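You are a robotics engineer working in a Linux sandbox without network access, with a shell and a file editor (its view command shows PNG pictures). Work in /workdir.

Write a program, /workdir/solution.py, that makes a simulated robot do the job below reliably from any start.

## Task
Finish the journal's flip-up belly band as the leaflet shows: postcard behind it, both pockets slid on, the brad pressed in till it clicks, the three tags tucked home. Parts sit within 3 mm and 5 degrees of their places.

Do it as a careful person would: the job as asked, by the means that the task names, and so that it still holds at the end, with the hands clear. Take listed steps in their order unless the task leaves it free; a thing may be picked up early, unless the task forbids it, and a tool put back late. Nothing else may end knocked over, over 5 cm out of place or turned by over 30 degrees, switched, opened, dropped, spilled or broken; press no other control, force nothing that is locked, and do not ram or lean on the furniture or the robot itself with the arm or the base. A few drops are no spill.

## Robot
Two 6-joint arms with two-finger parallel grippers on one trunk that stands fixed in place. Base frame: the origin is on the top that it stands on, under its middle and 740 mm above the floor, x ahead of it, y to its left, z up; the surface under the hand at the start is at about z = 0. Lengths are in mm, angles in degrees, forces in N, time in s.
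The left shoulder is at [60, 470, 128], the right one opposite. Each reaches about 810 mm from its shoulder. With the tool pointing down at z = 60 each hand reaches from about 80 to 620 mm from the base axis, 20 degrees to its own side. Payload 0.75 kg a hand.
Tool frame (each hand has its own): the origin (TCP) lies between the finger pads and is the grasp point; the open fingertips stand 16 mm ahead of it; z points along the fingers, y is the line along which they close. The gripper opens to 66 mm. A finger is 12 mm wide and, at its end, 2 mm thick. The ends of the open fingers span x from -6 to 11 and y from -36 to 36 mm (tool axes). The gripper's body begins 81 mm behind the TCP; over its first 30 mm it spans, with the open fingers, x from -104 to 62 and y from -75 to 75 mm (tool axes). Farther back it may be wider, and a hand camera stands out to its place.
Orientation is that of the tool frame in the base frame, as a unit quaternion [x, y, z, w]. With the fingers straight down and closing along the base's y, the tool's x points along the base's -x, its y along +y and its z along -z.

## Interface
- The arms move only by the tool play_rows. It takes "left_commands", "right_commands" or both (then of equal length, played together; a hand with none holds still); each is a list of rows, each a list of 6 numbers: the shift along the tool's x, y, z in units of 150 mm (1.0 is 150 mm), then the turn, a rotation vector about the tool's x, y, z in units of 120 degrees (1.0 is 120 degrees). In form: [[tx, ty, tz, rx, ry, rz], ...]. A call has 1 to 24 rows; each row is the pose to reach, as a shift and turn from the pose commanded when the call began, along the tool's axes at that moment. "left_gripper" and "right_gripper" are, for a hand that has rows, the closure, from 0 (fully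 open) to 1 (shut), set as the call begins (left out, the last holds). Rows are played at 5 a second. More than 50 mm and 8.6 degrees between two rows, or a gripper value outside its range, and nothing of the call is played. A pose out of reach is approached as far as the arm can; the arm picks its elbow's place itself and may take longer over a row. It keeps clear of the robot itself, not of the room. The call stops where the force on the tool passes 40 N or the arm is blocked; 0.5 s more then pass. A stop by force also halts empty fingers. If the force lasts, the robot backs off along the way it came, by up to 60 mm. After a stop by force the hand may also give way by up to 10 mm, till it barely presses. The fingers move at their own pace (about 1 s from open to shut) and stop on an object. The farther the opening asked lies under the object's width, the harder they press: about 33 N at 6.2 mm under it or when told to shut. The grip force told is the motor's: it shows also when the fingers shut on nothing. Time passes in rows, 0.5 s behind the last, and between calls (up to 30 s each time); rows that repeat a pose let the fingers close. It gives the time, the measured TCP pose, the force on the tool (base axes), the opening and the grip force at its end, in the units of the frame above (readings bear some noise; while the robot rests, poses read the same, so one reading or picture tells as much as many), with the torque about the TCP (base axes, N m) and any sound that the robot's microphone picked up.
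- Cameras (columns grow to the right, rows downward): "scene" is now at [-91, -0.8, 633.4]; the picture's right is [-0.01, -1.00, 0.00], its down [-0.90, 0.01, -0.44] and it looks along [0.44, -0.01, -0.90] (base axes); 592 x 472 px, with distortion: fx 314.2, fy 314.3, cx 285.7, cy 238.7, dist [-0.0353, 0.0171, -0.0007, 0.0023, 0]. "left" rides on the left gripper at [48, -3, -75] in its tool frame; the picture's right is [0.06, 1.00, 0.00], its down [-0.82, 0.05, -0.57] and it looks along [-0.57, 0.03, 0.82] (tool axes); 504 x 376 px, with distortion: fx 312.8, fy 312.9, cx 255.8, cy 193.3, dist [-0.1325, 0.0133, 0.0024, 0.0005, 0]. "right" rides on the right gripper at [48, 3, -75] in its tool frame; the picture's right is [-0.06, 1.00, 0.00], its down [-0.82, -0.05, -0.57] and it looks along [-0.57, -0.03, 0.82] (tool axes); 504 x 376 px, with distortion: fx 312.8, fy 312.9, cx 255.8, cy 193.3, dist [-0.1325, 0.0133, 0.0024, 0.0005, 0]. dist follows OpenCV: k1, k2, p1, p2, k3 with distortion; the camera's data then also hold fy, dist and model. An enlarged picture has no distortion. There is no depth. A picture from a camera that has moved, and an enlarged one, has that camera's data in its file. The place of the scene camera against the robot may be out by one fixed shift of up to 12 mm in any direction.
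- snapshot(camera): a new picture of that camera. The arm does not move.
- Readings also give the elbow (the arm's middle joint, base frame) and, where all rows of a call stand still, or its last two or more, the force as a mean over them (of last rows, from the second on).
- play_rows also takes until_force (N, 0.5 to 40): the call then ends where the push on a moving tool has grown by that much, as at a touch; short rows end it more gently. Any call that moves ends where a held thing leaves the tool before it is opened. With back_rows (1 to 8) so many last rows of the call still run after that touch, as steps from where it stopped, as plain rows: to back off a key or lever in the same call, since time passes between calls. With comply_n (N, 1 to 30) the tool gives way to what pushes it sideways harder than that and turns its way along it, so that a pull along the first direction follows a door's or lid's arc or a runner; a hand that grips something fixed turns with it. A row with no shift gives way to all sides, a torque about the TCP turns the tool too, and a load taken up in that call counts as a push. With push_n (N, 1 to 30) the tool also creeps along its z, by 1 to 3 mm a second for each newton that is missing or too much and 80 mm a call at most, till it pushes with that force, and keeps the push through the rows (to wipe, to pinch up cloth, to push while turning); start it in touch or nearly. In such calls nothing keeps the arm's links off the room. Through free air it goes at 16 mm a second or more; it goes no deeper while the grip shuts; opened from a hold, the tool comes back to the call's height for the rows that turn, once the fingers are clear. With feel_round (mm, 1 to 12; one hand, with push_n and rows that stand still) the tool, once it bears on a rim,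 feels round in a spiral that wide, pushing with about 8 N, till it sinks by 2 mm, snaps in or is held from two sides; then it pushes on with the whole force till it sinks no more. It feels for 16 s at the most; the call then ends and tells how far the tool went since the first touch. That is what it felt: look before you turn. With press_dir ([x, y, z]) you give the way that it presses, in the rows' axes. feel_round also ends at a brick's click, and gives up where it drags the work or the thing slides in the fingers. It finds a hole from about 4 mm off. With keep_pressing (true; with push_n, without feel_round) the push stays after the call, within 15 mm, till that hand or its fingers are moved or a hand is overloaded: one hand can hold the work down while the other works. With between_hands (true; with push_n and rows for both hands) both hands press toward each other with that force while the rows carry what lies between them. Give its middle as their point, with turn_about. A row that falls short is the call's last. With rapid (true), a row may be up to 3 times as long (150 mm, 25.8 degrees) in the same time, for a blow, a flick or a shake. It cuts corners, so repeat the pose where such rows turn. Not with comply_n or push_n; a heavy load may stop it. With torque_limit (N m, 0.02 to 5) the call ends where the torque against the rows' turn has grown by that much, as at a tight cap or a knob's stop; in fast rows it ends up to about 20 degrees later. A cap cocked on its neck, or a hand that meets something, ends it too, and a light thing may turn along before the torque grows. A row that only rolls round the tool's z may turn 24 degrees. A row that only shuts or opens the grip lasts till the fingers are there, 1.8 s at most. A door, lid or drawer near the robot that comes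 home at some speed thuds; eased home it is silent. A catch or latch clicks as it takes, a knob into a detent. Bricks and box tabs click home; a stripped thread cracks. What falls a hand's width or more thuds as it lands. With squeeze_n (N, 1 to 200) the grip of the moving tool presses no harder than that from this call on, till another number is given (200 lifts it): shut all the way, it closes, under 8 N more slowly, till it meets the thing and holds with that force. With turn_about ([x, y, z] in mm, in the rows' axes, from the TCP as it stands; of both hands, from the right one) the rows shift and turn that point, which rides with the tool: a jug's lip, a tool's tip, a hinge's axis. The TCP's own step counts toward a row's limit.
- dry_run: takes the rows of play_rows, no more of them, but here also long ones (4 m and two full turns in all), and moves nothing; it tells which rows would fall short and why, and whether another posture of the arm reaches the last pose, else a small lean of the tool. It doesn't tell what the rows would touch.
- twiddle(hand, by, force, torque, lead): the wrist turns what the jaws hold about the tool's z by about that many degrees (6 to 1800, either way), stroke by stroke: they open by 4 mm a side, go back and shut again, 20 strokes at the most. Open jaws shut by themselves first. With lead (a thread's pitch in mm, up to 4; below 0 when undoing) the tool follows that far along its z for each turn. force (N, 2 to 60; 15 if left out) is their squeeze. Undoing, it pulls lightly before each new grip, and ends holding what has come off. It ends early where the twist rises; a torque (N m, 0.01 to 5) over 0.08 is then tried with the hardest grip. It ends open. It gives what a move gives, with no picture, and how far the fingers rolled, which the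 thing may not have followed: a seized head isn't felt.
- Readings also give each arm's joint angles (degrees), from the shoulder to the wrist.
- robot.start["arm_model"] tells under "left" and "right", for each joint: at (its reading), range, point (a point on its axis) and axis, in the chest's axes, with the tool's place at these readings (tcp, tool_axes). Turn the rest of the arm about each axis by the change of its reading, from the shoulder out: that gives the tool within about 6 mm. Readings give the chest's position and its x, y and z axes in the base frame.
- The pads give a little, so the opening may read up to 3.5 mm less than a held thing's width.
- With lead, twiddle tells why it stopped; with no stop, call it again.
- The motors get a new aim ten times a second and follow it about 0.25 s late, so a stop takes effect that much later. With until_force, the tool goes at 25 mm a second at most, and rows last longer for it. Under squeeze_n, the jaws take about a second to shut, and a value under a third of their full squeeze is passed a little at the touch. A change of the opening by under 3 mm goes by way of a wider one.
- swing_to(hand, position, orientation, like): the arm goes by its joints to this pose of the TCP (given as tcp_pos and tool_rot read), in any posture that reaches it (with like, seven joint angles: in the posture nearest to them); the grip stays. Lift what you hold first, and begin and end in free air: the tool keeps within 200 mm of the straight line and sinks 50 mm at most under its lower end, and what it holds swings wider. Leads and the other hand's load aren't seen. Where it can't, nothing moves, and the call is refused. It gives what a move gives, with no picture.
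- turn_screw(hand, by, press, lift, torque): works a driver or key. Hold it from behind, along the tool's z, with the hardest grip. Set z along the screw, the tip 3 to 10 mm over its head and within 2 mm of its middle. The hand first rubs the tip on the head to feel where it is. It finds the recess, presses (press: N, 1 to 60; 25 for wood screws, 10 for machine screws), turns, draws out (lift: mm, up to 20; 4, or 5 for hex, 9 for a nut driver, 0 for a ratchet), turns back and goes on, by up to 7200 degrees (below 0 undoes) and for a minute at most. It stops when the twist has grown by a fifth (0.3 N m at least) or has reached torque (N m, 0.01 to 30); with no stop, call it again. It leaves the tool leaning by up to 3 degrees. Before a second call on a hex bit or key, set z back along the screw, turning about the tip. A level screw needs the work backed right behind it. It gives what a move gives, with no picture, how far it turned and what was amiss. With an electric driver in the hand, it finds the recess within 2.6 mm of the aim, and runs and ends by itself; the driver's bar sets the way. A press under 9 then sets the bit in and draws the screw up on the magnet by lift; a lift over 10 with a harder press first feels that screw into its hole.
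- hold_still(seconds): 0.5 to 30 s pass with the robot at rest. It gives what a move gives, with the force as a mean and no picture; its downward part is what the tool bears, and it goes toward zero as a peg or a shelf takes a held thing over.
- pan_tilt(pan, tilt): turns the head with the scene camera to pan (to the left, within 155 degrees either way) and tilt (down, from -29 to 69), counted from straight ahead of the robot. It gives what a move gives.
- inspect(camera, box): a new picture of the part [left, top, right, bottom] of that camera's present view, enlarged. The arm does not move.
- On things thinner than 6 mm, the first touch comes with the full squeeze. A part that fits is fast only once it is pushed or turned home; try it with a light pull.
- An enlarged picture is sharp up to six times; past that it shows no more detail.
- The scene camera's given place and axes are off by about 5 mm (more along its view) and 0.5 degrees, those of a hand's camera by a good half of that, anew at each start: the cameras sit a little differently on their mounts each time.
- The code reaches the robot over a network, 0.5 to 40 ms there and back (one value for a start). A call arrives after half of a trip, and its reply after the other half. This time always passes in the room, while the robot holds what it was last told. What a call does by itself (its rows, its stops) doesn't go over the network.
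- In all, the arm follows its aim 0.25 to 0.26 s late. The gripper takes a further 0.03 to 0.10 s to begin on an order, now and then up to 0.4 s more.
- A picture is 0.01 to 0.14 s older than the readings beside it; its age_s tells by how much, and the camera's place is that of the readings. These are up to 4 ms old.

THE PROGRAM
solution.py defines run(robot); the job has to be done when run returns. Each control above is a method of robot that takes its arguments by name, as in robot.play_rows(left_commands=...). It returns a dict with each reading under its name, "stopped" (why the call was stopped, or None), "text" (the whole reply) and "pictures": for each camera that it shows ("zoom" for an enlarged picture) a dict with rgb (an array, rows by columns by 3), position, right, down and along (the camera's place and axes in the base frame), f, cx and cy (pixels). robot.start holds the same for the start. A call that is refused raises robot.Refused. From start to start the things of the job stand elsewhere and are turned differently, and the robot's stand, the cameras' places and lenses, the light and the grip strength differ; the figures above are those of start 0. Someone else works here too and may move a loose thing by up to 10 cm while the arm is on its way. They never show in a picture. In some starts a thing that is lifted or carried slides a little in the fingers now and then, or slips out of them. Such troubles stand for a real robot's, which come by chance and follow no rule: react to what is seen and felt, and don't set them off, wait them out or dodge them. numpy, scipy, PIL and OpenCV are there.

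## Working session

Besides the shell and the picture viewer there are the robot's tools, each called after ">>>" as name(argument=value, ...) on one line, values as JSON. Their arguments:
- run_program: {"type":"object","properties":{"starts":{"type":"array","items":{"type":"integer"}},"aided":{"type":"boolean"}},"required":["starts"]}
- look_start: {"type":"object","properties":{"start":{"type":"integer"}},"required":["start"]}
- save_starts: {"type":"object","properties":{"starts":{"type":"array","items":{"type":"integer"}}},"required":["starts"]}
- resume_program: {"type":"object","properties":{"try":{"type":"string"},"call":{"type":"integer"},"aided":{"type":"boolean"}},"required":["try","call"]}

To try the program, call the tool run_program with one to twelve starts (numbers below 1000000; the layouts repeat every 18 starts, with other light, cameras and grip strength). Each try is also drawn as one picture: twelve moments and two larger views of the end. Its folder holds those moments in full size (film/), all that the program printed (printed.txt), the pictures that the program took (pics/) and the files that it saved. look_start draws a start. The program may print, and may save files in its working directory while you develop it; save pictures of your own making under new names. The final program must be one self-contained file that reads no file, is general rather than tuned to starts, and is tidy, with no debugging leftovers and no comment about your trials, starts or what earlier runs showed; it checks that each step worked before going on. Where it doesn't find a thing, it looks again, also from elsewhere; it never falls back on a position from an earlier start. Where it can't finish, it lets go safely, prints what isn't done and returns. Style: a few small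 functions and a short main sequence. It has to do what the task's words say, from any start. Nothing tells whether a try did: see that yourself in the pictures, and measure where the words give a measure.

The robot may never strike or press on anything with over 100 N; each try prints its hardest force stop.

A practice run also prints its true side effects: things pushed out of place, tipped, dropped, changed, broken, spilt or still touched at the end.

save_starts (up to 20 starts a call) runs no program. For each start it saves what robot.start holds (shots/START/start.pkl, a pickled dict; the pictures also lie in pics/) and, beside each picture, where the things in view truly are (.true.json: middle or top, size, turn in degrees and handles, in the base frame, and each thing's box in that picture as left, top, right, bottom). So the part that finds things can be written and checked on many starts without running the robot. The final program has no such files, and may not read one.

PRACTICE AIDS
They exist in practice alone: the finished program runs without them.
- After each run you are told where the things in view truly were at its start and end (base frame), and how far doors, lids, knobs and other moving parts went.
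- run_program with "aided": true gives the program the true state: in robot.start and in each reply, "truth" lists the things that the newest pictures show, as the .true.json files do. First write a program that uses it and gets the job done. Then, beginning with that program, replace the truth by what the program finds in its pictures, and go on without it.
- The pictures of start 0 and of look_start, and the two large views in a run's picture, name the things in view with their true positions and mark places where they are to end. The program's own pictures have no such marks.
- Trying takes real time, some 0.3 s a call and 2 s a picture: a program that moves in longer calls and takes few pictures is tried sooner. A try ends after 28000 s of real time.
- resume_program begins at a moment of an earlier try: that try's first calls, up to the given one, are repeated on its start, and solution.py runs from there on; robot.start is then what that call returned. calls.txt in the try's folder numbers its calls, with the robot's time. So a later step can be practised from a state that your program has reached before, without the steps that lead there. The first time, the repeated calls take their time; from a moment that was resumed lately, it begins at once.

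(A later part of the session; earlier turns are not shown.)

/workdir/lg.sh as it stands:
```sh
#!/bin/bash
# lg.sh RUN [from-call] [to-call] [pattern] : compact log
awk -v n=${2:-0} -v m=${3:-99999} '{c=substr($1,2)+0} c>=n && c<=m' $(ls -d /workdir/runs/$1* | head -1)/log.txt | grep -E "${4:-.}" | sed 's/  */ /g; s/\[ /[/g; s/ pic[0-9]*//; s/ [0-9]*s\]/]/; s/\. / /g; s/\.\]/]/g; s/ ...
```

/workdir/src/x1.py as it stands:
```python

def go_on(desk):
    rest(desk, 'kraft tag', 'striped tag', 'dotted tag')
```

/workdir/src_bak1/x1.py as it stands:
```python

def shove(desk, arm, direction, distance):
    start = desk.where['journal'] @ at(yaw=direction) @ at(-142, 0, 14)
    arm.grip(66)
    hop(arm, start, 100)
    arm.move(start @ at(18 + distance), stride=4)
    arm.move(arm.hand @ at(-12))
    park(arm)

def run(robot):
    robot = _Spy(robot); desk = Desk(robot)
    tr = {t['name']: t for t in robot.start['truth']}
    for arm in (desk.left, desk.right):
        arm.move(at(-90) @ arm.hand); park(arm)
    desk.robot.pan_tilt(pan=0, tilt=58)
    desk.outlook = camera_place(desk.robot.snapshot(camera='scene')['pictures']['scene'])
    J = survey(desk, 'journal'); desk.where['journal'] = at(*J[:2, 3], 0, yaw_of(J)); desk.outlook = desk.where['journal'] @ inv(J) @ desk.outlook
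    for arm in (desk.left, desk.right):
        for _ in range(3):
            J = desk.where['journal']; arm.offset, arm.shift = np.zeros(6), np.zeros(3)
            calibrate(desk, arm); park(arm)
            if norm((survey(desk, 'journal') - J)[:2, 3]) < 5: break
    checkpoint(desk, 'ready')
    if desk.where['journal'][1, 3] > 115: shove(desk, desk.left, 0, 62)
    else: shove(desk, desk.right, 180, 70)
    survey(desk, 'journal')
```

```bash
cd /workdir; cat src/c_shapes.py src/d_arm.py
```

```text
# ---------------------------------------------------------------- the things' outlines

# Colour keys: weights of log red, green and blue that are higher on a thing than around it.
YELLOW, MAGENTA, BLUE, GREEN = (.5, .5, -1), (.5, -1.2, .7), (-1, 0, 1), (-1, 1, 0)
KRAFT, PALE, BRIGHT, DARK = (.4, .3, -1), (-.2, -.1, .7), (.15, .15, .15), (-.15, -.15, -.15)
BRASS, CREAM, WINE = (.15, .3, -.8), (-1.2, .6, .8), (.5, -1.3, .6)


def outline(corners, top, thickness, key, step=4):
    """Edge pieces of a counter-clockwise polygon; each row: both ends, the thickness, the colour key."""
    rows = []
    for a, b in zip(corners, np.roll(corners, -1, axis=0)):
        cuts = np.linspace(a, b, int(norm(b - a) / step) + 2)
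        rows += [np.r_[p, top, q, top, thickness, key] for p, q in zip(cuts, cuts[1:])]
    return np.array(rows)


def box(x0, x1, y0, y1):
    return np.array([(x0, y0), (x1, y0), (x1, y1), (x0, y1)])


def circle(x, y, radius, n=20):
    angles = np.linspace(0, 2 * np.pi, n, endpoint=False)
    return np.c_[np.cos(angles), np.sin(angles)] * radius * (1 + 3.3 / n ** 2) + (x, y)


def mirrored(half):
    return np.array(half + [(x, -y) for x, y in half[::-1]], float)


def placed(shape, T):
    return np.c_[apply(T, shape[:, :3]), apply(T, shape[:, 3:6]), shape[:, 6:]]


def card(corners, key, button_x, button_key, thickness=1.6):
    return np.vstack([outline(corners, 1.6, thickness, key), outline(circle(button_x, 0, 7.4), 10.6, 9, button_key)])


def pocket(key):
    body, lip = outline(box(-29, 19, -28, 28), 10, 10, KRAFT), outline(box(19, 29, -28, 28), 5.8, 5.8, KRAFT)
    walls = np.vstack([body, lip])
    return np.vstack([outline(box(-28.5, 18.5, -27.5, 27.5), 10, 0, key, 3),
                      walls[(walls[:, 0] != 19) | (walls[:, 3] != 19)]])


def fingertips(half_opening):
    """The outline of both fingertips in the hand's frame, as the hand's camera sees them."""
    one = np.array([(-6.9, 5.8, 10), (-4.9, 1.6, 0), (-4.9, -0.2, 0), (5.1, -0.2, 0), (7.9, 0.6, 10)])
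    rows = []
    for corners in (one + (0, half_opening, 0), ((one + (0, half_opening, 0)) * (1, -1, 1))[::-1]):
        for a, b in zip(corners, corners[1:]):
            cuts = np.linspace(a, b, 5)
            rows += [np.r_[p, q, 0, DARK] for p, q in zip(cuts, cuts[1:])]
    return np.array(rows)


def rings(*sizes):
    return np.array([(x, y, z) for radius, z in sizes for x, y in circle(0, 0, radius, 24)])


# The brad's frame: the middle of its head, z away from the pin.
HEAD, PIN = rings((7.94, -4), (7.94, 4), (5, 7)), rings((1.2, -14), (2, -13), (2, -10), (2, -7), (2, -4))


def brad(eye):
    """The brad's outline as seen from a point in its own frame."""
    across = np.linalg.svd(eye[None])[2][1:]
    across[0] *= np.sign(np.cross(*across) @ eye * eye[2])

    def flat(points):
        return np.float32(points @ across.T / (1 - points @ eye / (eye @ eye))[..., None])
    rows = []
    for part, other in ((HEAD, PIN), (PIN, HEAD)):
        corners, cover = part[cv2.convexHull(flat(part), returnPoints=False).ravel()], cv2.convexHull(flat(other))
        for a, b in zip(corners, np.roll(corners, -1, axis=0)):
            cuts = np.linspace(a, b, int(norm(b - a) / 2.5) + 2)
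            rows += [np.r_[p, q, 0, BRASS] for p, q in zip(cuts, cuts[1:]) if norm(flat(p) - flat(q)) > 0.6
                     and cv2.pointPolygonTest(cover, flat((p + q) / 2).tolist(), False) < 0]
    return np.array(rows)


def body(shape, T):
    """Points whose hull is about the space that a shape takes up."""
    if shape is brad:
        return apply(T, np.vstack([HEAD, PIN]))
    return apply(T, np.vstack([shape[:, :3], shape[:, :3] - shape[:, 6:7] * (0, 0, 1)]))


FINGER = np.array([(-5, 0, 0), (5, 0, 0), (-5, 2, 0), (-20, 33, 75), (26, 5, 75), (26, 60, 60)])
TAG = mirrored([(37.85, 11.4), (27.9, 21.35), (-34.9, 21.35), (-37.85, 18.4)])
SHAPES = {
    'postcard': card(box(-52, 52, -35, 35), YELLOW, -42, DARK),
    'rose pocket': pocket(MAGENTA),
    'blue pocket': pocket(BLUE),
    'kraft tag': card(TAG, YELLOW, 28, PALE),
    'striped tag': card(TAG * 0.995, CREAM, 28, (-.9, .6, 0), 0),
    'dotted tag': card(TAG, WINE, 28, YELLOW),
    'brad': brad,
    'journal': np.vstack([outline(box(3.55, 116.5, -114, 114), 22, 0, PALE, 6),
                          outline(box(-116.5, -3.55, -114, 114), 22, 0, BRIGHT, 6),
                          outline(box(-89.8, -42.8, -87.5, -32.5), 26.2, 0, GREEN)]),
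}
GREEN_POCKET = at(-71.3, -60, 16.2, 180)
SHAPES['green pocket'] = placed(SHAPES['journal'], inv(GREEN_POCKET))
LID = np.c_[box(-29, 19, -28, 28), [10] * 4]
BAND = placed(outline(mirrored([(112, 6), (100.5, 13.8), (-106, 13.8)]), 28.3, 1.6, YELLOW), at(60, yaw=-90))


# ---------------------------------------------------------------- an arm

# The hand's frame in the tool's: between the fingertips, z up the fingers, the camera on its -x side.
TIP = pose((3.6, 0, 16), np.diag([-1., 1, -1]))
JOINTS = [0, 1, 3, 4, 5, 6]


class Arm:
    """An arm with its hand camera. Its soft joints are led through their friction and steered by the
    readings; the readings' own errors (offset, shift) and the camera's place (eye) are calibrated."""

    def __init__(self, robot, side):
        self.robot, self.side, self.camera = robot, side, Camera(robot, side)
        self.sign = 1 if side == 'right' else -1
        model, chest = robot.start['arm_model'][side], np.array(robot.start['chest position'])
        self.zero, self.range = np.radians(model['at'])[JOINTS], np.radians(model['range'])[JOINTS]
        self.points, self.axes = np.array(model['point'])[JOINTS] + chest, np.array(model['axis'])[JOINTS]
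        self.home = pose(model['tcp'] + chest, Rotation.from_matrix(np.transpose(model['tool_axes'])).as_matrix())
        self.offset, self.shift, self.bias, self.heard = np.zeros(6), np.zeros(3), np.zeros(6), ''
        self.read(robot.start)
        self.aim = self.q
        self.eye = inv(self.chain(self.q)[0] @ TIP) @ camera_place(robot.start['pictures'][side])

    def chain(self, q):
        """The tool's pose and Jacobian at joint angles q."""
        T, axes, points = np.eye(4), [], []
        for axis, point, angle in zip(self.axes, self.points, q - self.zero):
            axes.append(T[:3, :3] @ axis)
            points.append(apply(T, point))
            R = rot(axis / norm(axis) * angle)
            T = T @ pose(point - R @ point, R)
        T = T @ self.home
        return T, np.vstack([np.cross(axes, T[:3, 3] - points).T, np.transpose(axes)])

    def read(self, reply):
        q = np.radians(reply[self.side + '_joint angles'])[JOINTS]
        T, J = self.chain(q)
        miss = reply[self.side + '_tcp_pos'] - T[:3, 3]
        self.q = q + J[:3].T @ np.linalg.solve(J[:3] @ J[:3].T + 2e4 * np.eye(3), miss)
        self.opening, self.grasp = reply[self.side + '_grip_width'], reply[self.side + '_grip_force']
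        self.heard += str(reply.get('heard', ''))

    @property
    def hand(self):
        return pose(self.shift) @ self.chain(self.q + self.offset)[0] @ TIP

    def angles(self, hand, q=None):
        """The joint readings at which the hand has this pose, or None if it is out of reach."""
        goal = pose(-self.shift) @ hand @ inv(TIP)
        if q is None:
            roll = (self.bearing(goal) - yaw_of(hand) + 180) % 360 - 180
            q = np.radians([self.sign * self.bearing(goal), 17, 92, 0, 69, self.sign * roll])
        for _ in range(40):
            T, J = self.chain(q + self.offset)
            change = np.linalg.solve(J, twist(T, goal))
            q = q + change / max(1, abs(change).max() / 0.3)
            if abs(change).max() < 1e-6:
                inside = (q > self.range[:, 0] + 0.04).all() and (q < self.range[:, 1] - 0.04).all()
                return q if inside and q[2] > np.radians(22) else None
        return None

    def reaches(self, *hands):
        """Whether the arm takes all these hand poses with ease."""
        return all(q is not None and q[2] > np.radians(42) and abs(q[5]) < np.radians(160)
                   for q in map(self.angles, hands))

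    def bearing(self, T):
        return np.degrees(np.arctan2(*(T[:2, 3] - self.points[0, :2])[::-1]))

    def lead(self, goal, q):
        """The command that takes the joints from q to goal against sag and friction."""
        far = (norm(self.chain(goal)[0][:2, 3] - self.points[0, :2]) - 320) / 170
        sag = np.radians([0, -0.2 - 0.65 * far, 0, 0, 0, 0])
        friction = np.radians([0.13, 0.8 + 0.25 * far, 0.33, 0.12, 0.12, 0.15])
        return goal + sag + self.bias + friction * np.clip((goal - q) / np.radians(0.1), -1, 1)

    def play(self, commands, **options):
        for first in range(0, len(commands), 24):
            start = inv(self.chain(self.aim)[0])
            rows = [twist(np.eye(4), start @ self.chain(q)[0]) / np.repeat([150, np.radians(120)], 3)
                    for q in commands[first:first + 24]]
            try:
                reply = self.robot.play_rows(**{self.side + '_commands': np.array(rows).tolist()}, **options)
            except self.robot.Refused as refusal:
                raise Trouble(f'the {self.side} arm refused a move: {refusal}')
            self.read(reply)
            self.aim = commands[first:first + 24][-1]
            if reply['stopped']:
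                self.aim, self.bias = self.q, np.zeros(6)
                raise Trouble(f"the {self.side} arm was stopped: {reply['stopped']}")
        return reply

    def path(self, goal, stride, turn):
        """Joint angles along the straight way to a hand pose."""
        start, path = self.hand, [self.q]
        way = twist(start, goal)
        n = int(max(norm(way[:3]) / stride, np.degrees(norm(way[3:])) / turn)) + 1
        for i in range(1, n + 1):
            path.append(self.angles(moved(start, way * i / n), path[-1]))
            if path[-1] is None:
                raise Trouble(f'the {self.side} hand cannot reach {goal[:3, 3].round()}')
        return path

    def move(self, goal, stride=22):
        """Go straight through free air."""
        path = self.path(goal, stride, 5)
        commands = [self.lead(q, before) for before, q in zip(path, path[1:])]
        self.play(commands + commands[-1:])

    def hop(self, goal, height=75):
        """Rise to a height, cross over and come down to goal."""
        if norm(twist(self.hand, goal) * [1, 1, 1, 99, 99, 99]) < 6:
            return
        height = max(height, goal[2, 3])
        if self.hand[2, 3] < height - 5:
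            self.move(raised(self.hand, height - self.hand[2, 3]))
        self.move(raised(goal, height - goal[2, 3]))
        if height > goal[2, 3] + 1:
            self.move(goal)

    def step(self, q, learn):
        self.play([self.lead(q, self.q)] * 2)
        self.bias = np.clip(self.bias + learn * np.clip(q - self.q, -0.004, 0.004), -0.02, 0.02)

    def glide(self, goal, within=0.5, stride=5, patience=6, learn=0.4):
        """Go straight in short steps, then settle till the hand is within so many mm."""
        path = self.path(goal, stride, 2)
        for q in path[1:]:
            self.step(q, learn)
        for _ in range(patience):
            if norm(twist(self.hand, goal) * [0.7, 0.7, 1, 30, 30, 30]) < within:
                break
            self.step(path[-1], learn)

    def lean(self, goal, within=0.7, stride=5, patience=0):
        """Glide towards a pose that may lie in a contact; the soft joints keep the push light."""
        self.glide(goal, within, stride, patience, learn=0)

    def grip(self, opening, squeeze=200):
        """Set the opening (mm); 0 shuts the fingers with that squeeze (N)."""
        for _ in range(6):
            before = self.opening
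            self.play([self.aim] * 2, squeeze_n=squeeze, **{self.side + '_gripper': 1 - opening / 66})
            if abs(self.opening - opening) < 1 or self.grasp > min(squeeze, 20) / 2 and before - self.opening < 1:
                break

    def picture(self, points, margin):
        """A picture of these points from the hand's camera, with the fingers blanked."""
        hand, finger = self.hand, FINGER + (0, self.opening / 2, 0)
        picture = self.camera.picture(hand @ self.eye, points, margin)
        return picture.without(apply(hand, finger), apply(hand, finger * (1, -1, 1)))
```

```bash
cd /workdir; cat src/e_task.py
```

```text
# ---------------------------------------------------------------- the job's measures

def on_band(v, lift=0):
    """A pocket's pose on the band, the band being lifted by so many degrees."""
    return at(60, 106, 27.5, roll=-lift) @ at(0, v - 106, -2.9)


# The parts in the leaflet's order: what each goes on or into, and its place there.
# The journal's frame has x across the pages and y up them; a pocket's has x towards its mouth.
PAGE, MOUTH, TUCKED = 22, -140.5, at(14, 0, 5.8)
HOMES = {
    'postcard': ('journal', at(60, 5, PAGE)),
    'rose pocket': ('journal', on_band(50)),
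    'blue pocket': ('journal', on_band(-40)),
    'brad': ('journal', at(60, -94, 32.3)),
    'kraft tag': ('rose pocket', TUCKED),
    'striped tag': ('blue pocket', TUCKED),
    'dotted tag': ('green pocket', TUCKED),
    'green pocket': ('journal', GREEN_POCKET),
}
PARKED = {'left': at(190, 400, 250, yaw=-30), 'right': at(190, -430, 250, yaw=30)}


class Desk:
    """The robot and what it knows of the things."""

    def __init__(self, robot):
        self.robot, self.scene = robot, Camera(robot, 'scene')
        self.left, self.right = Arm(robot, 'left'), Arm(robot, 'right')
        self.outlook = None                         # the scene camera's place
        self.where = {}                             # poses as last seen
        self.laid = {'green pocket': GREEN_POCKET}  # poses of started parts, on what they go on or into
        self.hold = None                            # the part that is in a hand
        self.stand = None                           # the postcard's stand on the board
        self.folded = False

    def follow_journal(self):
        for name, (base, _) in [('green pocket', HOMES['green pocket']), *HOMES.items()]:
            if name in self.laid:
                self.where[name] = self.where[base] @ self.laid[name]

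    def covers(self, name):
        """What hides some of a card that has been started."""
        if name not in self.laid or not name.endswith(('card', 'tag')):
            return []
        lids = [apply(self.where[other], LID) for other in self.laid if other.endswith('pocket')]
        return lids + [body(BAND, self.where['journal'])] * (name == 'postcard' and self.folded)


# ---------------------------------------------------------------- finding things

def survey(desk, name, rise=0.5):
    """Find a thing with the scene camera: about its last place, then on its side, then all over the table."""
    shape, is_journal = SHAPES[name], name == 'journal'
    height = 0 if is_journal else 15
    areas = [(at(270, 70 if is_journal else -200, height), 170, 180), (at(270, -20, height), 380, 180)]
    if is_journal and name in desk.where:
        areas.insert(0, (at(*desk.where[name][:2, 3], 0, yaw_of(desk.where[name])), 110, 24))
    for middle, reach, turn in areas:
        wide = desk.scene.picture(desk.outlook, middle[:3, 3], reach * 0.8 + norm(shape[:, :2], axis=1).max())
        T, _ = search(wide, shape, middle, reach, turn)
        close = desk.scene.picture(desk.outlook, body(shape, T), 30)
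        T, support, _ = fit([close], shape, T, spread(5, rise, 0.3 + rise / 20, 3), 9 if is_journal else 4)
        if support > 0.55:
            desk.where[name] = T
            return T
    raise Trouble(f'the {name} is not to be seen')


def observe(desk, arm, name, hiding=(), doubt=spread(2, 2, 1, 2), near=None, shape=None):
    """Measure a thing with a hand's camera, looking round about if it is not quite where it was."""
    shape, T, reach = SHAPES[name] if shape is None else shape, desk.where[name], 1.5 * doubt[0, 0] ** 0.5
    hiding = [*hiding, *desk.covers(name)]
    picture = arm.picture(body(shape, T) if near is None else near, 4 * reach).without(*hiding)
    found, support, _ = fit([picture], shape, T, doubt, reach)
    if support < 0.55:
        picture = arm.picture(body(shape, T), 50).without(*hiding)
        T = spot(picture, BRASS, T, 25) if shape is brad else search(picture, shape, T, 50, 12)[0]
        T, better, _ = fit([picture], shape, T, 4 * doubt, 6)
        found, support = (T, better) if better > max(0.55, support + 0.1) else (found, support)
    if support < 0.4:
        raise Trouble(f'the {name} is not where it was')
    desk.where[name] = found
    return found


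def find_brad(desk, arm):
    """Find the brad by its colour, then where it is and how it lies from two low views."""
    button = body(SHAPES['dotted tag'][-20:], survey(desk, 'dotted tag'))
    T = at(270, -50, 22)
    T = spot(desk.scene.picture(desk.outlook, T[:3, 3], 330).without(button), BRASS, T, 350)
    views, best = [], (0.5, None)
    for turn in (-60, 60):
        arm.hop(at(*T[:2, 3], 55, arm.bearing(T) + turn) @ at(-35, pitch=-35))
        T = spot(arm.picture(T[:3, 3], 45).without(button), BRASS, T, 35)
        views.append((arm.picture(T[:3, 3], 22), T[:3, 3]))
    for tilt, yaw in [(0, 0), (180, 0)] + [(tilt, yaw) for tilt in (90, 135) for yaw in range(0, 360, 45)]:
        pictures = []
        for picture, middle in views:
            T, _, _ = fit([picture], brad, at(*middle, yaw, tilt), spread(8, 8, 8, 8), 6)
            pictures.append(copy.copy(picture))
            pictures[-1].camera = pose(-T[:3, 3]) @ picture.camera
        turned, support, _ = fit(pictures, brad, at(yaw=yaw, pitch=tilt), spread(2, 2, 15, 15), 2)
        best = max(best, (support + 0.08 * (tilt == 0), pose(T[:3, 3]) @ turned), key=lambda x: x[0])
    if best[1] is None:
        raise Trouble('the brad is not to be seen')
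    return best[1]


def band_is_down(desk):
    J = desk.where['journal']
    picture = desk.scene.picture(desk.outlook, body(BAND, J), 15)
    desk.folded = fit([picture], BAND, J, spread(1.5, 0.3, 0.1, 0.7), 3)[1] > 0.5
    return desk.folded


# ---------------------------------------------------------------- getting ready

def calibrate_eye(arm):
    """Find where the camera sits on the hand, from the open fingertips."""
    tips, hand = fingertips(33), arm.hand
    pictures = [arm.camera.picture(hand @ arm.eye, apply(hand, (0, y, 3)), 16) for y in (-33, 33)]
    T = hand
    for reach in (6, 1.5):
        T, support, _ = fit(pictures, tips, T, spread(3, 3, 0.01, 0.01), reach)
    if support < 0.5:
        raise Trouble(f'the {arm.side} camera does not show the fingertips')
    arm.eye = inv(T) @ hand @ arm.eye


def sight_journal(desk, arm):
    """The hand's true pose, from a view of the whole journal; the hand may lean some degrees off."""
    J, hand, shape = desk.where['journal'], arm.hand, SHAPES['journal']
    picture, best = arm.picture(body(shape, J), 60), (0, None)
    for lean in [(0, 0)] + [(4 * np.cos(a), 4 * np.sin(a)) for a in np.arange(6) * np.pi / 3]:
        guess = moved(hand, np.radians([0, 0, 0, *lean, 0]))
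        picture.camera = guess @ arm.eye
        T, _ = search(picture, shape, J, 45, 8)
        T, _, _ = fit([picture], shape, T, spread(8, 10, 4, 3), 12)
        T, support, _ = fit([picture], shape, T, spread(3, 5, 2, 2), 2)
        best = max(best, (support, J @ inv(T) @ guess), key=lambda x: x[0])
        if support > 0.75:
            break
    return best[1] if best[0] > 0.6 and norm(twist(hand, best[1])[:3]) < 35 else None


def calibrate(desk, arm):
    """Find the errors of an arm's joint readings, from views of the journal."""
    sights, J = [], desk.where['journal']
    arm.offset, arm.shift = np.zeros(6), np.zeros(3)
    for u, v, z, yaw, pitch in [(60, -70, 150, 45, 0), (90, -30, 110, 90, -15), (60, -100, 90, 0, 0)]:
        goal = J @ at(arm.sign * u, v, z, 90 + arm.sign * yaw, pitch)
        if arm.angles(goal) is None or goal[0, 3] < 100:
            continue
        arm.move(goal)
        arm.glide(goal, within=2, patience=3)
        if not sights:
            calibrate_eye(arm)
        true = sight_journal(desk, arm)
        if true is None:
            continue
        sights.append((arm.q, true))

        def misses(x):
            off = [twist(pose(x[6:]) @ arm.chain(q + x[:6])[0] @ TIP, T) for q, T in sights]
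            return np.r_[(off / np.repeat([0.6, 0.003], 3)).ravel(),
                         x / np.r_[np.radians([0.7, 0.6, 0.7, 2.3, 2, 2.6]), 8, 8, 3]]
        x = least_squares(misses, np.zeros(9), loss='soft_l1').x
        arm.offset, arm.shift = x[:6], x[6:]
    park(arm)
    if norm((survey(desk, 'journal') - J)[:2, 3]) > 4:
        raise Trouble('the journal has been moved')
    if not sights:
        raise Trouble(f'the {arm.side} camera does not show the journal')


def park(arm):
    if norm(twist(arm.hand, PARKED[arm.side])[:3]) > 40:
        if arm.hand[2, 3] < 70:
            arm.move(raised(arm.hand, 75 - arm.hand[2, 3]))
        arm.move(PARKED[arm.side])


def get_ready(desk):
    """Take both hands out of the way and level the scene camera on the journal."""
    for arm in (desk.left, desk.right):
        if norm(twist(arm.hand, PARKED[arm.side])[:3]) > 40:
            arm.move(at(-90) @ arm.hand)
            park(arm)
    desk.robot.pan_tilt(pan=0, tilt=58)
    desk.outlook = camera_place(desk.robot.snapshot(camera='scene')['pictures']['scene'])
    J = survey(desk, 'journal', rise=15)
    desk.where['journal'] = at(*J[:2, 3], 0, yaw_of(J))
    desk.outlook = desk.where['journal'] @ inv(J) @ desk.outlook


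def make_room(desk):
    """Ease the journal over if the right hand cannot reach across it, or get between it and the trunk."""
    for _ in range(4):
        J = survey(desk, 'journal')
        too_far, too_near = apply(J, (60, -100, 0))[1] - 75, 90 - apply(J, (60, -150, 0))[0]
        if too_far <= 0 and too_near <= 0:
            return
        heading, way = (0, too_far + 20) if too_far > 0 else (90, too_near + 4)
        start = J @ at(yaw=heading) @ at(-138, 0, 14)
        desk.left.hop(start, 100)
        desk.left.move(start @ at(13 + way), stride=4)
        desk.left.move(desk.left.hand @ at(-10))
        park(desk.left)
    raise Trouble('the journal is out of reach')


# ---------------------------------------------------------------- holding a part

ROUGHLY, LEVEL = spread(4, 4, 1, 2), spread(2, 0.4, 0.3, 1.5)


class Hold:
    """A part in a hand; grasp is the pose on it that the hand was meant to take."""

    def __init__(self, desk, arm, name, grasp):
        self.desk, self.arm, self.name, self.origin = desk, arm, name, desk.where[name]
        x, _, z = (inv(arm.hand) @ self.origin @ grasp)[:3, 3]
        self.inhand = at(x, 0, z) @ inv(grasp)

    @property
    def pose(self):
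        return self.arm.hand @ self.inhand

    def hand_for(self, goal):
        return goal @ inv(self.inhand)

    def body(self):
        return body(SHAPES[self.name], self.pose)

    def check(self):
        """Measure how the part sits in the fingers."""
        picture = self.arm.picture(self.body(), 8).without(*self.desk.covers(self.name))
        for loose in (1, 3):
            T, support, _ = fit([picture], SHAPES[self.name], self.pose, spread(1.5, 1.5, 2, 2) * loose ** 2, 3 * loose)
            if support > 0.5:
                break
        if support < 0.4 or self.arm.opening < 1:
            raise Trouble(f'the {self.name} is not in the fingers as it should be')
        self.inhand = inv(self.arm.hand) @ T

    def sight(self, **view):
        """Measure the part in the fingers, then what it goes on or into; the pose of that."""
        self.check()
        base = HOMES[self.name][0]
        if base != 'journal':
            view = dict(doubt=LEVEL, near=apply(self.desk.where[base], LID * (1.5, 1.5, 1)))
        return observe(self.desk, self.arm, base, [self.body()], **view)

    def lift(self):
        self.desk.laid.pop(self.name, None)
        self.arm.lean(raised(self.arm.hand, 12), stride=4.1)
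        self.arm.move(raised(self.arm.hand, 12))
        self.check()

    def carry(self, goal):
        """Carry the part low over the other things, so that it would not fall far."""
        hand = self.hand_for(goal)
        self.arm.hop(hand, hand[2, 3] + 52 - body(SHAPES[self.name], goal)[:, 2].min())

    def release(self):
        self.desk.where[self.name], self.desk.hold = self.pose, None
        self.arm.grip(min(self.arm.opening + 14, 66))
        self.arm.move(raised(self.arm.hand, 25), stride=6)
        self.arm.grip(66)

    def set_down(self, goal):
        self.carry(raised(goal, 10))
        self.check()
        self.arm.glide(self.hand_for(raised(goal, 4)), within=1)
        self.arm.lean(self.hand_for(raised(goal, 0.5)))
        self.release()


def look_at(desk, arm, name, grasp):
    """Hold the open hand over a part and measure it."""
    arm.hop(raised(desk.where[name] @ grasp, 50))
    return observe(desk, arm, name, doubt=ROUGHLY)


def take(desk, arm, name, grasp, squeeze, opening):
    """Close the hand on a part that it has looked at."""
    arm.move(raised(desk.where[name] @ grasp, 16))
    goal = observe(desk, arm, name) @ grasp
    arm.grip(opening)
    arm.glide(raised(goal, 10), within=1.2)
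    arm.glide(raised(goal, 3), within=0.8)
    arm.lean(goal, patience=2)
    desk.hold = Hold(desk, arm, name, grasp)
    arm.grip(0, squeeze)
    return desk.hold
```

```bash
cd /workdir; cat src/f_steps.py src/z_debug.py; cat x1.py
```

```text
# ---------------------------------------------------------------- the band

def fold_band(desk):
    """Tip the band over from behind with the shut fingers; from lower down if it has fallen back."""
    arm = desk.right
    for first in (120, 172, None):
        J = survey(desk, 'journal')
        if band_is_down(desk):
            return
        if first is None:
            raise Trouble('the band has not folded down')
        arc = [J @ at(52, 106, 27.5, roll=-angle) @ at(0, -110, roll=angle) @ at(yaw=160, pitch=-55)
               for angle in range(first, 45, -12)]
        aside = pose(J[:3, 0] * 70) @ arc[0]
        arm.grip(0)
        arm.hop(aside, 150)
        for goal in arc:
            arm.move(goal, stride=8)
        arm.move(pose(J[:3, 0] * 70 + (0, 0, 20)) @ arm.hand)
        arm.grip(66)
        park(arm)


# ---------------------------------------------------------------- the postcard, the pockets and the tags

def grip_for(desk, name):
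    """The arm for a part, and its hand's pose on it, leaning as little as the reach allows (None if too far)."""
    arm, (base, place) = desk.left if name == 'dotted tag' else desk.right, HOMES[name]
    grasp = {'postcard': at(-42, 0, 5.5, 180), 'pocket': at(0, 0, 1.8, 90),
             'tag': at(28, 0, 5.5, 90 * arm.sign)}[name.split()[-1]]
    for lean in (-15, -22, -30) if name == 'postcard' else (0, -10, -20, -30):
        if arm.reaches(*(raised(T @ grasp @ at(pitch=lean), 25) for T in (desk.where[name], desk.where[base] @ place))):
            return arm, grasp @ at(pitch=lean)
    return arm, None


def bring_over(desk, name):
    """Move a tag with the right hand to the postcard's empty stand, where the left hand reaches it."""
    grasp = at(28, 0, 5.5, -90)
    look_at(desk, desk.right, name, grasp)
    hold = take(desk, desk.right, name, grasp, 15, 28)
    hold.lift()
    hold.set_down(desk.stand @ at(-22, -10, yaw=135))
    park(desk.right)


def lay_postcard(hold):
    """Lay the postcard on the page; if the band is down already, beside it, to go under it."""
    place = HOMES['postcard'][1] @ at(-72 * hold.desk.folded)
    hold.carry(raised(hold.desk.where['journal'] @ place, 20))
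    hold.arm.glide(hold.hand_for(raised(hold.sight() @ place, 4)), within=1)


def thread_pocket(hold):
    """Hold a pocket's channel before the band's tip and feel it on, from a little high to a little low."""
    desk, arm = hold.desk, hold.arm
    hold.carry(raised(desk.where['journal'] @ on_band(MOUTH - 10), 14))
    for _ in range(3):
        arm.glide(hold.hand_for(raised(hold.sight() @ on_band(MOUTH - 8), 1.5)), within=1)
        corner = apply(desk.where['journal'] @ at(z=PAGE), box(0, 120, -120, -30) @ np.eye(2, 3))
        J = hold.sight(near=corner, shape=np.vstack([SHAPES['journal'], BAND]))
        arm.glide(hold.hand_for(raised(J @ on_band(MOUTH - 2), 1.2)), within=0.7)
        for height in np.linspace(1.2, -1.8, 7):
            arm.lean(hold.hand_for(raised(J @ on_band(MOUTH + 5), height)), stride=20)
            if (inv(J) @ hold.pose)[1, 3] > MOUTH + 3:
                break
        if (inv(hold.sight()) @ hold.pose)[1, 3] > MOUTH + 2:
            return arm.lean(hold.hand_for(J @ on_band(MOUTH + 20, 0.3)))
    raise Trouble(f'the {hold.name} does not go onto the band')


def start_tag(hold):
    """Rest a tag's nose on its pocket's lip and push it into the slot."""
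    def nose_at(P, x, height):
        return hold.hand_for(P @ at(x, 0, 5.8 + height, pitch=-1.5) @ at(38))
    arm = hold.arm
    hold.carry(nose_at(hold.desk.where[HOMES[hold.name][0]], 27, 16) @ hold.inhand)
    for press in (1, 2, 0):
        arm.glide(nose_at(hold.sight(), 26, 5), within=1)
        P = hold.sight()
        arm.glide(nose_at(P, 24.5, 2.5), within=0.7)
        for x in (24, 20, 16, 12):
            arm.lean(nose_at(P, x, -press))
        P = hold.sight()
        if apply(inv(P) @ hold.pose, (-38, 0, 0))[0] < 16:
            return
        arm.lean(nose_at(P, 25, 1))
    raise Trouble(f'the {hold.name} does not go into its pocket')


def is_started(name, T):
    """Whether a part with this pose, on what it goes on or into, only has to slide to its place."""
    off = inv(HOMES[name][1]) @ T
    x, y, z = off[:3, 3]
    inside = {'postcard': -75 < x < 12 and abs(y) < 12, 'pocket': abs(x) < 4 and T[1, 3] > MOUTH + 6,
              'tag': -6 < x < 40 and abs(y) < 5}[name.split()[-1]]
    return inside and abs(z) < 2.5 and abs(yaw_of(off)) < 15 and tilt_of(off) < 6


def slide_home(hold):
    """Slide a started part to its place in stages, measuring it after each."""
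    desk, name, (base, place) = hold.desk, hold.name, HOMES[hold.name]
    desk.laid[name] = inv(desk.where[base]) @ hold.pose
    for _ in range(9):
        B = hold.sight()
        desk.laid[name] = inv(B) @ hold.pose
        x, y, _ = apply(inv(place), desk.laid[name][:3, 3])
        if name.endswith('pocket'):
            short = min(y + 40, 0)
            goal = on_band(place[1, 3] + short, 2 if short < 0 else 0.3)
        else:
            short = np.sign(x) * max(abs(x) - 20, 0)
            goal = place @ at(short, 0, 0.4)
        if abs(short) > 0:
            hold.arm.move(hold.hand_for(B @ goal), stride=5)
        else:
            hold.arm.glide(hold.hand_for(B @ goal), within=0.6, patience=4, learn=0.15)
            if np.hypot(x, y) < 3:
                break
    desk.laid[name] = inv(B) @ hold.pose
    hold.release()


def look_home(desk, arm, name, grasp):
    """Hold the open hand over a part's place and measure what it goes on or into."""
    base, place = HOMES[name]
    arm.hop(raised(desk.where[base] @ place @ grasp, 50))
    J = observe(desk, arm, 'journal', doubt=ROUGHLY)
    desk.follow_journal()
    if base.endswith(('rose pocket', 'blue pocket')):
        desk.laid[base] = inv(J) @ observe(desk, arm, base, doubt=LEVEL)
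    return desk.where[base]


def place_part(desk, name):
    """Get a flat part to its place from wherever it is now, till a look from above finds it there."""
    kind, (base, place) = name.split()[-1], HOMES[name]
    if name not in desk.laid:
        survey(desk, name)
        if name == 'postcard':
            desk.stand = desk.where[name] if desk.stand is None else desk.stand
            band_is_down(desk)
        if name == 'dotted tag' and grip_for(desk, name)[1] is None:
            bring_over(desk, name)
    for tolerance in (1.5, 1.7, 2, 2.4, 2.8):
        arm, grasp = grip_for(desk, name)
        if grasp is None:
            raise Trouble(f'the {name} is out of reach')
        if kind == 'tag' or norm((desk.where[name] - desk.where['journal'])[:2, 3]) < 170:
            look_home(desk, arm, name, grasp)
        try:
            T = inv(desk.where[base]) @ look_at(desk, arm, name, grasp)
        finally:
            desk.laid.pop(name, None)
        if is_started(name, T):
            desk.laid[name], off = T, inv(place) @ T
            if norm(off[:2, 3]) < tolerance and abs(yaw_of(off)) < 1.5 * tolerance:
                return
        hold = take(desk, arm, name, grasp, *((12, 66) if kind == 'pocket' else (15, 28)))
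        if name not in desk.laid:
            hold.lift()
            {'postcard': lay_postcard, 'pocket': thread_pocket, 'tag': start_tag}[kind](hold)
        slide_home(hold)
    raise Trouble(f'the {name} does not stay in its place')


# ---------------------------------------------------------------- the brad

BY_THE_HEAD = at(0, 0, 0.5, pitch=-20)


def hand_over_brad(desk, T):
    """Take a fallen brad by its pin with the right hand, and from there by its head with the left."""
    left, right = desk.left, desk.right
    headward = np.degrees(np.arctan2(T[1, 2], T[0, 2])) if tilt_of(T) < 165 else right.bearing(T) + 180
    for slant, heading in [(slant, headward + turn) for slant in (30, 0, 60) for turn in (180, 0)]:
        grasp = at(0, 0, -10, pitch=180 - slant)
        hand = spun(T, heading) @ grasp
        if -50 < np.degrees(np.arcsin(-hand[2, 0])) < 33 and hand[2, 2] > 0 and right.reaches(hand):
            break
    else:
        raise Trouble('the brad lies where its pin cannot be taken')
    desk.where['brad'] = spun(T, heading)
    look_at(desk, right, 'brad', grasp)
    hold = take(desk, right, 'brad', grasp, 200, 22)
    hold.lift()
    right.move(raised(right.hand, 60))
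    right.move(at(320, -10, 130, 90, slant / 2 - 80))
    hold.check()
    desk.where['brad'] = spun(hold.pose, -90)
    left.hop(desk.where['brad'] @ at(z=60) @ BY_THE_HEAD)
    for gap in (30, 14):
        left.glide(observe(desk, left, 'brad', doubt=ROUGHLY) @ at(z=gap) @ BY_THE_HEAD, within=1, stride=8)
    left.glide(observe(desk, left, 'brad') @ BY_THE_HEAD)
    desk.hold = Hold(desk, left, 'brad', BY_THE_HEAD)
    left.grip(0)
    if not 12 < left.opening < 18:
        desk.hold = hold
        left.grip(66)
        left.move(desk.where['brad'] @ at(z=60) @ BY_THE_HEAD)
        raise Trouble('the left hand has missed the brad')
    desk.hold.origin = desk.where['journal'] @ at(-60, 30, PAGE + 14, 45)
    right.grip(30)
    right.move(right.hand @ at(z=60), stride=10)
    right.grip(66)
    park(right)
    return desk.hold


def press_brad(desk):
    """Take the brad by its head, find the band's hole with its pin and press till it clicks."""
    T, arm = find_brad(desk, desk.right), desk.right
    if tilt_of(T) > 25:
        hold = hand_over_brad(desk, T)
    else:
        desk.where['brad'] = spun(T, yaw_of(desk.where['journal']) + 135)
        look_at(desk, arm, 'brad', BY_THE_HEAD)
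        hold = take(desk, arm, 'brad', BY_THE_HEAD, 200, 30)
        hold.lift()
    arm, place = hold.arm, HOMES['brad'][1] @ at(yaw=90 + 45 * hold.arm.sign)
    hold.carry(raised(desk.where['journal'] @ place, 28))
    for x, y in (0, 0), (1.5, 0), (-1.5, 0), (0, 1.5), (0, -1.5), (3, 0), (-3, 0):
        arm.glide(hold.hand_for(hold.sight() @ place @ at(x, y, 15)), within=1)
        hole, arm.heard = hold.sight() @ place @ at(x, y), ''
        arm.glide(hold.hand_for(raised(hole, 12)))
        for height in (9, 7, 5, 3, 1, -1, -3, -5):
            arm.lean(hold.hand_for(raised(hole, height)), stride=20)
            if 'snap' in arm.heard or 'click' in arm.heard:
                arm.lean(hold.hand_for(raised(hole, height - 1)), stride=20)
                arm.lean(arm.hand)
                desk.laid['brad'] = place
                return hold.release()
            if (hold.pose - hole)[2, 3] > height + 4.5:
                break
    raise Trouble('the brad does not click in')


# ---------------------------------------------------------------- the whole job

def clear_hands(desk):
    """Leave a started part where it is and put any other back, then open and park both hands."""
    hold = desk.hold
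    if hold is not None:
        try:
            hold.check()
            if hold.name not in desk.laid:
                hold.arm.move(raised(hold.arm.hand, 15))
                hold.set_down(hold.origin)
        except Trouble:
            desk.laid.pop(hold.name, None)
    if desk.hold is not None:
        hold.release()
    for arm in (desk.left, desk.right):
        if arm.opening < 60:
            arm.grip(66)
        park(arm)


def attempt(desk, step, *arguments):
    """Do a step; if it goes wrong, clear the hands and do it again from what is to be seen then."""
    for tries_left in (3, 2, 1, 0):
        try:
            step(desk, *arguments)
            return clear_hands(desk)
        except Trouble as trouble:
            print(f'{trouble}: looking again' if tries_left else trouble)
            with contextlib.suppress(Trouble):
                clear_hands(desk)
    raise Trouble


def finish(desk, name):
    make_room(desk)
    desk.follow_journal()
    if name == 'band':
        fold_band(desk)
    elif name == 'brad':
        press_brad(desk)
    else:
        place_part(desk, name)


def run(robot):
    desk, to_do = Desk(robot), ['postcard', 'band', *list(HOMES)[1:-1]]
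    try:
        attempt(desk, get_ready)
        for arm in (desk.left, desk.right):
            attempt(desk, calibrate, arm)
        while to_do:
            attempt(desk, finish, to_do[0])
            to_do.pop(0)
    except Trouble:
        print('Not done:', ', '.join(to_do))


# ======== debug layer (development only)
import pickle, time as _time, sys as _sys
np.set_printoptions(precision=2, suppress=True, linewidth=200)
_log = open('log.txt', 'w'); _n = [0]; _calls = [0]; _t0 = _time.time(); _truth = {}
def desc(T): return np.r_[T[:3, 3], Rotation.from_matrix(T[:3, :3]).as_euler('ZYX', degrees=True)]
def log(*a): print(f'[{_calls[0]} {_time.time() - _t0:.0f}s]', *a, file=_log, flush=True)
_print = print
def print(*a, **k):
    _print(*a, **k)
    if 'file' not in k: log('PRINT', *a)
_pinit = Picture.__init__
def _pi(self, data, camera):
    _pinit(self, data, camera); _n[0] += 1; self.n = _n[0]; self.rgb = data['rgb']
Picture.__init__ = _pi
_fit = fit; _fits = []
def fit(pictures, shape, T, doubt, reach):
    out = _fit(pictures, shape, T, doubt, reach)
    f = _sys._getframe(1); name = f.f_locals.get('name') or getattr(f.f_locals.get('self'), 'name', '')
    d = twist(T, out[0]); sd = np.sqrt(np.diag(out[2])); k = len(_fits)
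    if f.f_code.co_name == 'find_brad':
        if reach > 3: return out
        if out[1] <= f.f_locals['best'][0]: _print(f"   hyp {f.f_locals['tilt']} {f.f_locals['yaw']} {out[1]:.2f} tilt {tilt_of(out[0]):.0f}", file=_steplog); return out
    log(f'fit{k} pic{pictures[0].n} {f.f_code.co_name} {name} sup {out[1]:.2f} at', desc(out[0]).round(1), 'd', np.r_[d[:3], np.degrees(d[3:])].round(1))
    _fits.append(0)
    pickle.dump(dict(pics=[dict(rgb=p.rgb, f=p.f, cx=p.centre[0], cy=p.centre[1], camera=p.camera, mask=np.packbits(np.isnan(p.log[..., 0]))) for p in pictures], shape='brad' if shape is brad else shape, T0=T, T=out[0], sup=out[1], doubt=doubt, reach=reach, name=name, by=f.f_code.co_name), open(f'fit{k}.pkl', 'wb'))
    return out
_steplog = open('steps.txt', 'w')
_play = Arm.play
def _pl(self, commands, **o):
    before = self.hand; r = _play(self, commands, **o); f = _sys._getframe(1); q = f.f_locals.get('q') if f.f_code.co_name == 'step' else None
    line = f"{_calls[0]} {self.side[0]} {f.f_back.f_code.co_name}/{f.f_code.co_name} at {desc(self.hand).round(1)} w {self.opening:.1f} g {self.grasp:.0f} F {np.round(r[self.side + '_ft_force'], 1)}"
    if q is not None:
        e = twist(pose(self.shift) @ self.chain(q + self.offset)[0] @ TIP, self.hand)
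        line += f" err {e[:3].round(1)} dq {np.degrees(self.q - q).round(2)} bias {np.degrees(self.bias).round(2)}"
    _print(line, file=_steplog, flush=True); return r
Arm.play = _pl
def shot(arm, points, margin, name):
    p = arm.camera.picture(arm.hand @ arm.eye, points, margin)
    pickle.dump(dict(rgb=p.rgb, f=p.f, cx=p.centre[0], cy=p.centre[1], camera=p.camera), open(name + '.pkl', 'wb')); cv2.imwrite(name + '.png', p.rgb[..., ::-1])
class _Spy:
    def __init__(s, robot): s._r = robot; s.start = robot.start; s.Refused = robot.Refused
    def __getattr__(s, n):
        def call(**k):
            r = getattr(s._r, n)(**k); _calls[0] += 1
            head = r['text'].split('time:')[0].strip() if n == 'play_rows' else ''
            known = ('time', 'left', 'right', 'chest', 'head', 'stopped', 'text', 'truth', 'pictures')
            extra = {a: b for a, b in r.items() if not a.startswith(known)} if n == 'play_rows' else {}
            if head or extra: log('NOTE', head[:300], extra)
            for t in r.get('truth', []):
                v = (t['centre'], t.get('yaw'), t.get('tilt'), t.get('now'), t.get('foot_top_z'))
                if _truth.get(t['name']) != v and n != 'play_rows':
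                    if t['name'] in _truth: log('   true', t['name'], *[x for x in v if x is not None])
                    _truth[t['name']] = v
            return r
        return call
_CL = ('Desk', 'Arm', 'Camera', 'Hold')
def _plain(o, memo):
    if isinstance(o, _Spy): return ('#robot',)
    if type(o).__name__ in _CL:
        if id(o) in memo: return ('#ref', id(o))
        memo.add(id(o)); d = dict(o.__dict__)
        if 'lens' in d: d['lens'] = {k: (v.shape if k == 'rgb' else v) for k, v in d['lens'].items()}
        return ('#obj', type(o).__name__, id(o), {k: _plain(v, memo) for k, v in d.items()})
    return o
def _built(o, robot, memo):
    if isinstance(o, tuple) and o and isinstance(o[0], str) and o[0].startswith('#'):
        if o[0] == '#robot': return robot
        if o[0] == '#ref': return memo[o[1]]
        x = memo[o[2]] = object.__new__(globals()[o[1]])
        for k, v in o[3].items(): setattr(x, k, _built(v, robot, memo))
        if hasattr(x, 'lens'): x.lens['rgb'] = np.zeros(x.lens['rgb'], np.uint8)
        return x
    return o
def checkpoint(desk, label):
    pickle.dump((_calls[0], _plain(desk, set())), open(f'state_{label}.pkl', 'wb')); log('CHECKPOINT', label)
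_attempt = attempt
def attempt(desk, step, *a):
    _attempt(desk, step, *a); checkpoint(desk, a[0].split()[0] if a and isinstance(a[0], str) else a[0].side if a else step.__name__)
_sight = Hold.sight
def _si(self, *a, **k):
    J = _sight(self, *a, **k); log('  rel', self.name, desc(inv(J @ HOMES[self.name][1]) @ self.pose).round(1), _sys._getframe(1).f_code.co_name); return J
Hold.sight = _si
_isst = is_started
def is_started(name, T):
    r = _isst(name, T)
    if r: log('LOOK', name, desc(inv(HOMES[name][1]) @ T).round(1))
    return r
_covers = Desk.covers
def rest(desk, *names):
    for n in names: attempt(desk, finish, n)
_run = run
def run(robot):
    if '_STATE' in globals():
        import base64
        _calls[0], st = pickle.loads(base64.b64decode(_STATE))
        desk = _built(st, _Spy(robot), {})
        for arm in (desk.left, desk.right): arm.sign, arm.heard = (1 if arm.side == 'right' else -1), ''
        try: go_on(desk)
        except Trouble as e: print('TROUBLE', e)
    else:
        try: _run(_Spy(robot))
        except Trouble as e: print('TROUBLE', e)
    log('end')cat: x1.py: No such file or directory
```

```bash
cd /workdir; ./lg.sh 034 0 999 'rel|LOOK|PRINT|CHECK|sup 0.[0-5]'; cat src/x1.py; ls start0 start0/pics
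```

```text
[312] fit8 observe rose pocket sup 0.56 at [310.8 16.2 23.7 -101.2 -0 -0.2] d [-1.1 0.5 -0.3 0.1 0.2 0.5]
[312] rel kraft tag [49 -1 18.4 -0.2 -1.5 0.1] start_tag
[318] fit10 observe rose pocket sup 0.56 at [311.1 15.7 23.6 -101.7 -0 -0.2] d [0.2 -0.6 -0 0 -0 -0.5]
[318] rel kraft tag [50.4 -0.2 6.6 0.5 -1.5 -0.3] start_tag
[333] fit12 observe rose pocket sup 0.45 at [312 16 23.7 -102.8 -0 -0.2] d [0.9 0.3 0.1 0 0 -1.1]
[334] fit13 observe rose pocket sup 0.32 at [306.3 -13.5 23.7 -97.4 -0 -0.1] d [3.2 -1 0.1 -0 -0.1 0.3]
[334] rel kraft tag [38.3 1 -1.2 0.4 -4.7 1.9] start_tag
[336] fit15 observe rose pocket sup 0.41 at [312.1 16 23.7 -102.8 -0.1 -0.2] d [0 0 0 -0 0 -0]
[337] fit16 observe rose pocket sup 0.30 at [306.3 -13.4 23.8 -97.8 -0.1 -0.8] d [2.3 -1.1 0.1 -0 0.6 0.9]
[337] rel kraft tag [38 0.8 -0.5 0.5 -3.8 1 ] slide_home
[340] rel kraft tag [19.7 -0.9 0.7 -0.9 0.1 0.6] slide_home
[347] rel kraft tag [-1.1 0.6 -0.8 0.3 -0.8 1.2] slide_home
[360] LOOK kraft tag [0.9 -0.7 -0.2 0 -1.7 1.1]
[361] CHECKPOINT kraft
[392] rel striped tag [51.8 0.2 16.9 -0.2 -0.7 0.2] start_tag
[398] fit34 observe blue pocket sup 0.57 at [224.5 35.6 24.4 -101.5 0.1 0 ] d [0.4 -0.5 0.1 -0 0.1 -0.8]
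[398] rel striped tag [49.6 1.2 5.5 0.4 -1.5 0 ] start_tag
[411] fit36 observe blue pocket sup 0.36 at [223.7 35.7 24.4 -102.1 0.1 -0 ] d [-0.7 0.1 -0 0 0 -0.5]
[412] fit37 observe blue pocket sup 0.14 at [207.5 4.4 24.1 -106.4 0 0.2] d [-0.8 -1 -0.3 -0.1 -0.2 3.1]
[412] PRINT the blue pocket is not where it was: looking again
[459] rel striped tag [53 2.4 16.6 0.3 -1.1 -0.3] start_tag
[466] fit50 observe blue pocket sup 0.58 at [224.8 40.1 24.2 -102.6 -0.2 -0.2] d [-0.2 -1.7 0.1 -0.1 0.1 -0.7]
[466] rel striped tag [48 1 7.2 1.4 1.6 -0.5] start_tag
[473] fit51 check striped tag sup 0.52 at [213.1 -8.2 30.2 -102.9 -2.5 1.6] d [0.3 -0.1 -0.4 -1.1 -1.5 -0.2]
[474] fit52 observe blue pocket sup 0.53 at [224.7 40.1 24.2 -102.2 -0.2 -0.1] d [-0.1 0 0 -0 -0 0.5]
[475] fit53 observe blue pocket sup 0.23 at [219.4 12.7 24.3 -99.2 -0.2 -0.6] d [0.7 -1.1 0.2 0.1 0.4 -4.6]
[475] rel striped tag [35.7 -1.2 0.1 -0.8 -2.2 1.7] start_tag
[477] fit55 observe blue pocket sup 0.52 at [224.7 40.1 24.2 -102.2 -0.2 -0.1] d [-0 -0 0 0 -0 -0]
[478] fit56 observe blue pocket sup 0.33 at [217.3 6.2 23.5 -103.1 -0.3 0.1] d [0.7 -1.7 -0.7 -0.1 -0.2 -0.9]
[478] rel striped tag [35.6 -1 0.1 -0.7 -2.1 2.7] slide_home
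[481] rel striped tag [16 -0.1 -0.7 -0.2 -1.4 1.2] slide_home
[490] rel striped tag [0.8 -0.8 -0.6 0.8 -2.5 2.6] slide_home
[504] LOOK striped tag [-0.7 -0.5 -0.8 0.4 -1.7 1.8]
[505] CHECKPOINT striped
[573] rel dotted tag [50.4 4 15.7 1 -1.6 -0.1] start_tag
[579] rel dotted tag [50.6 -0.4 5.3 -0.1 -1 0.1] start_tag
[587] fit78 check dotted tag sup 0.58 at [247.4 220 21.3 78.1 0.3 0.1] d [-0.1 -0.2 1 -1.2 0.1 0.2]
[588] rel dotted tag [35.4 -0.8 0.7 0.7 -0.4 -0.2] start_tag
[590] rel dotted tag [35.2 0 1.4 0 0.4 1.4] slide_home
[593] rel dotted tag [16.4 -0.3 1.9 -1.5 -0.9 0.3] slide_home
[603] rel dotted tag [4.6 -0 1.7 -2.2 0.3 0.6] slide_home
[611] rel dotted tag [-0 -0.1 1.2 -2.2 0.7 0.6] slide_home
[619] fit88 observe journal sup 0.28 at [280.7 87 -2.2 -102 0 0.2] d [1.9 -2.4 -1.6 0.7 -0.5 0 ]
[621] LOOK dotted tag [-1.3 -0.5 2 0.2 -0.4 0.6]
[622] CHECKPOINT dotted

def go_on(desk):
    rest(desk, 'kraft tag', 'striped tag', 'dotted tag')
start0:
pics

start0/pics:
000_left.json
000_left.png
000_right.json
000_right.png
000_scene.json
000_scene.png
```

View /workdir/start0/pics/000_scene.png

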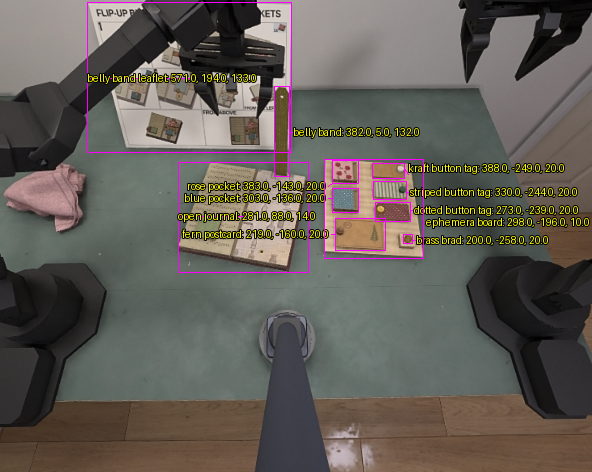

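```bash
cd /workdir; cat dev/show.py; python dev/show.py 034 1 3 12 36 52 34 10 88
```

```text
# show.py run scale cols fit numbers...
exec(open('/workdir/dev/t.py').read())
def loadfit(run,k):
    d=pickle.load(open(glob.glob(f'/workdir/runs/{run}*')[0]+f'/fit{k}.pkl','rb')); ps=[]
    for x in d['pics']:
        p=Picture(x,x['camera']); p.rgb=x['rgb']; m=np.unpackbits(x['mask'])[:p.log.size//3].reshape(p.log.shape[:2])>0; p.log[m]=np.nan; p.m=m; ps.append(p)
    if isinstance(d['shape'],str): d['shape']=brad
    return d,ps
if __name__=='__main__':
    ims=[]; sc=float(sys.argv[2])
    for k in sys.argv[4:]:
        d,ps=loadfit(sys.argv[1],k.rstrip('n'))
        for p in ps:
            p.rgb=p.rgb.copy(); p.rgb[p.m,2]=np.minimum(p.rgb[p.m,2].astype(int)+40,255)
            im=draw(p,[] if k[-1]=='n' else [(d['shape'],d['T'])],sc); cv2.putText(im,f"{k} {d['name']} {d['sup']:.2f}",(3,14),0,.5,(0,255,255),1); ims.append(im)
    sheet(ims,int(sys.argv[3]))
```

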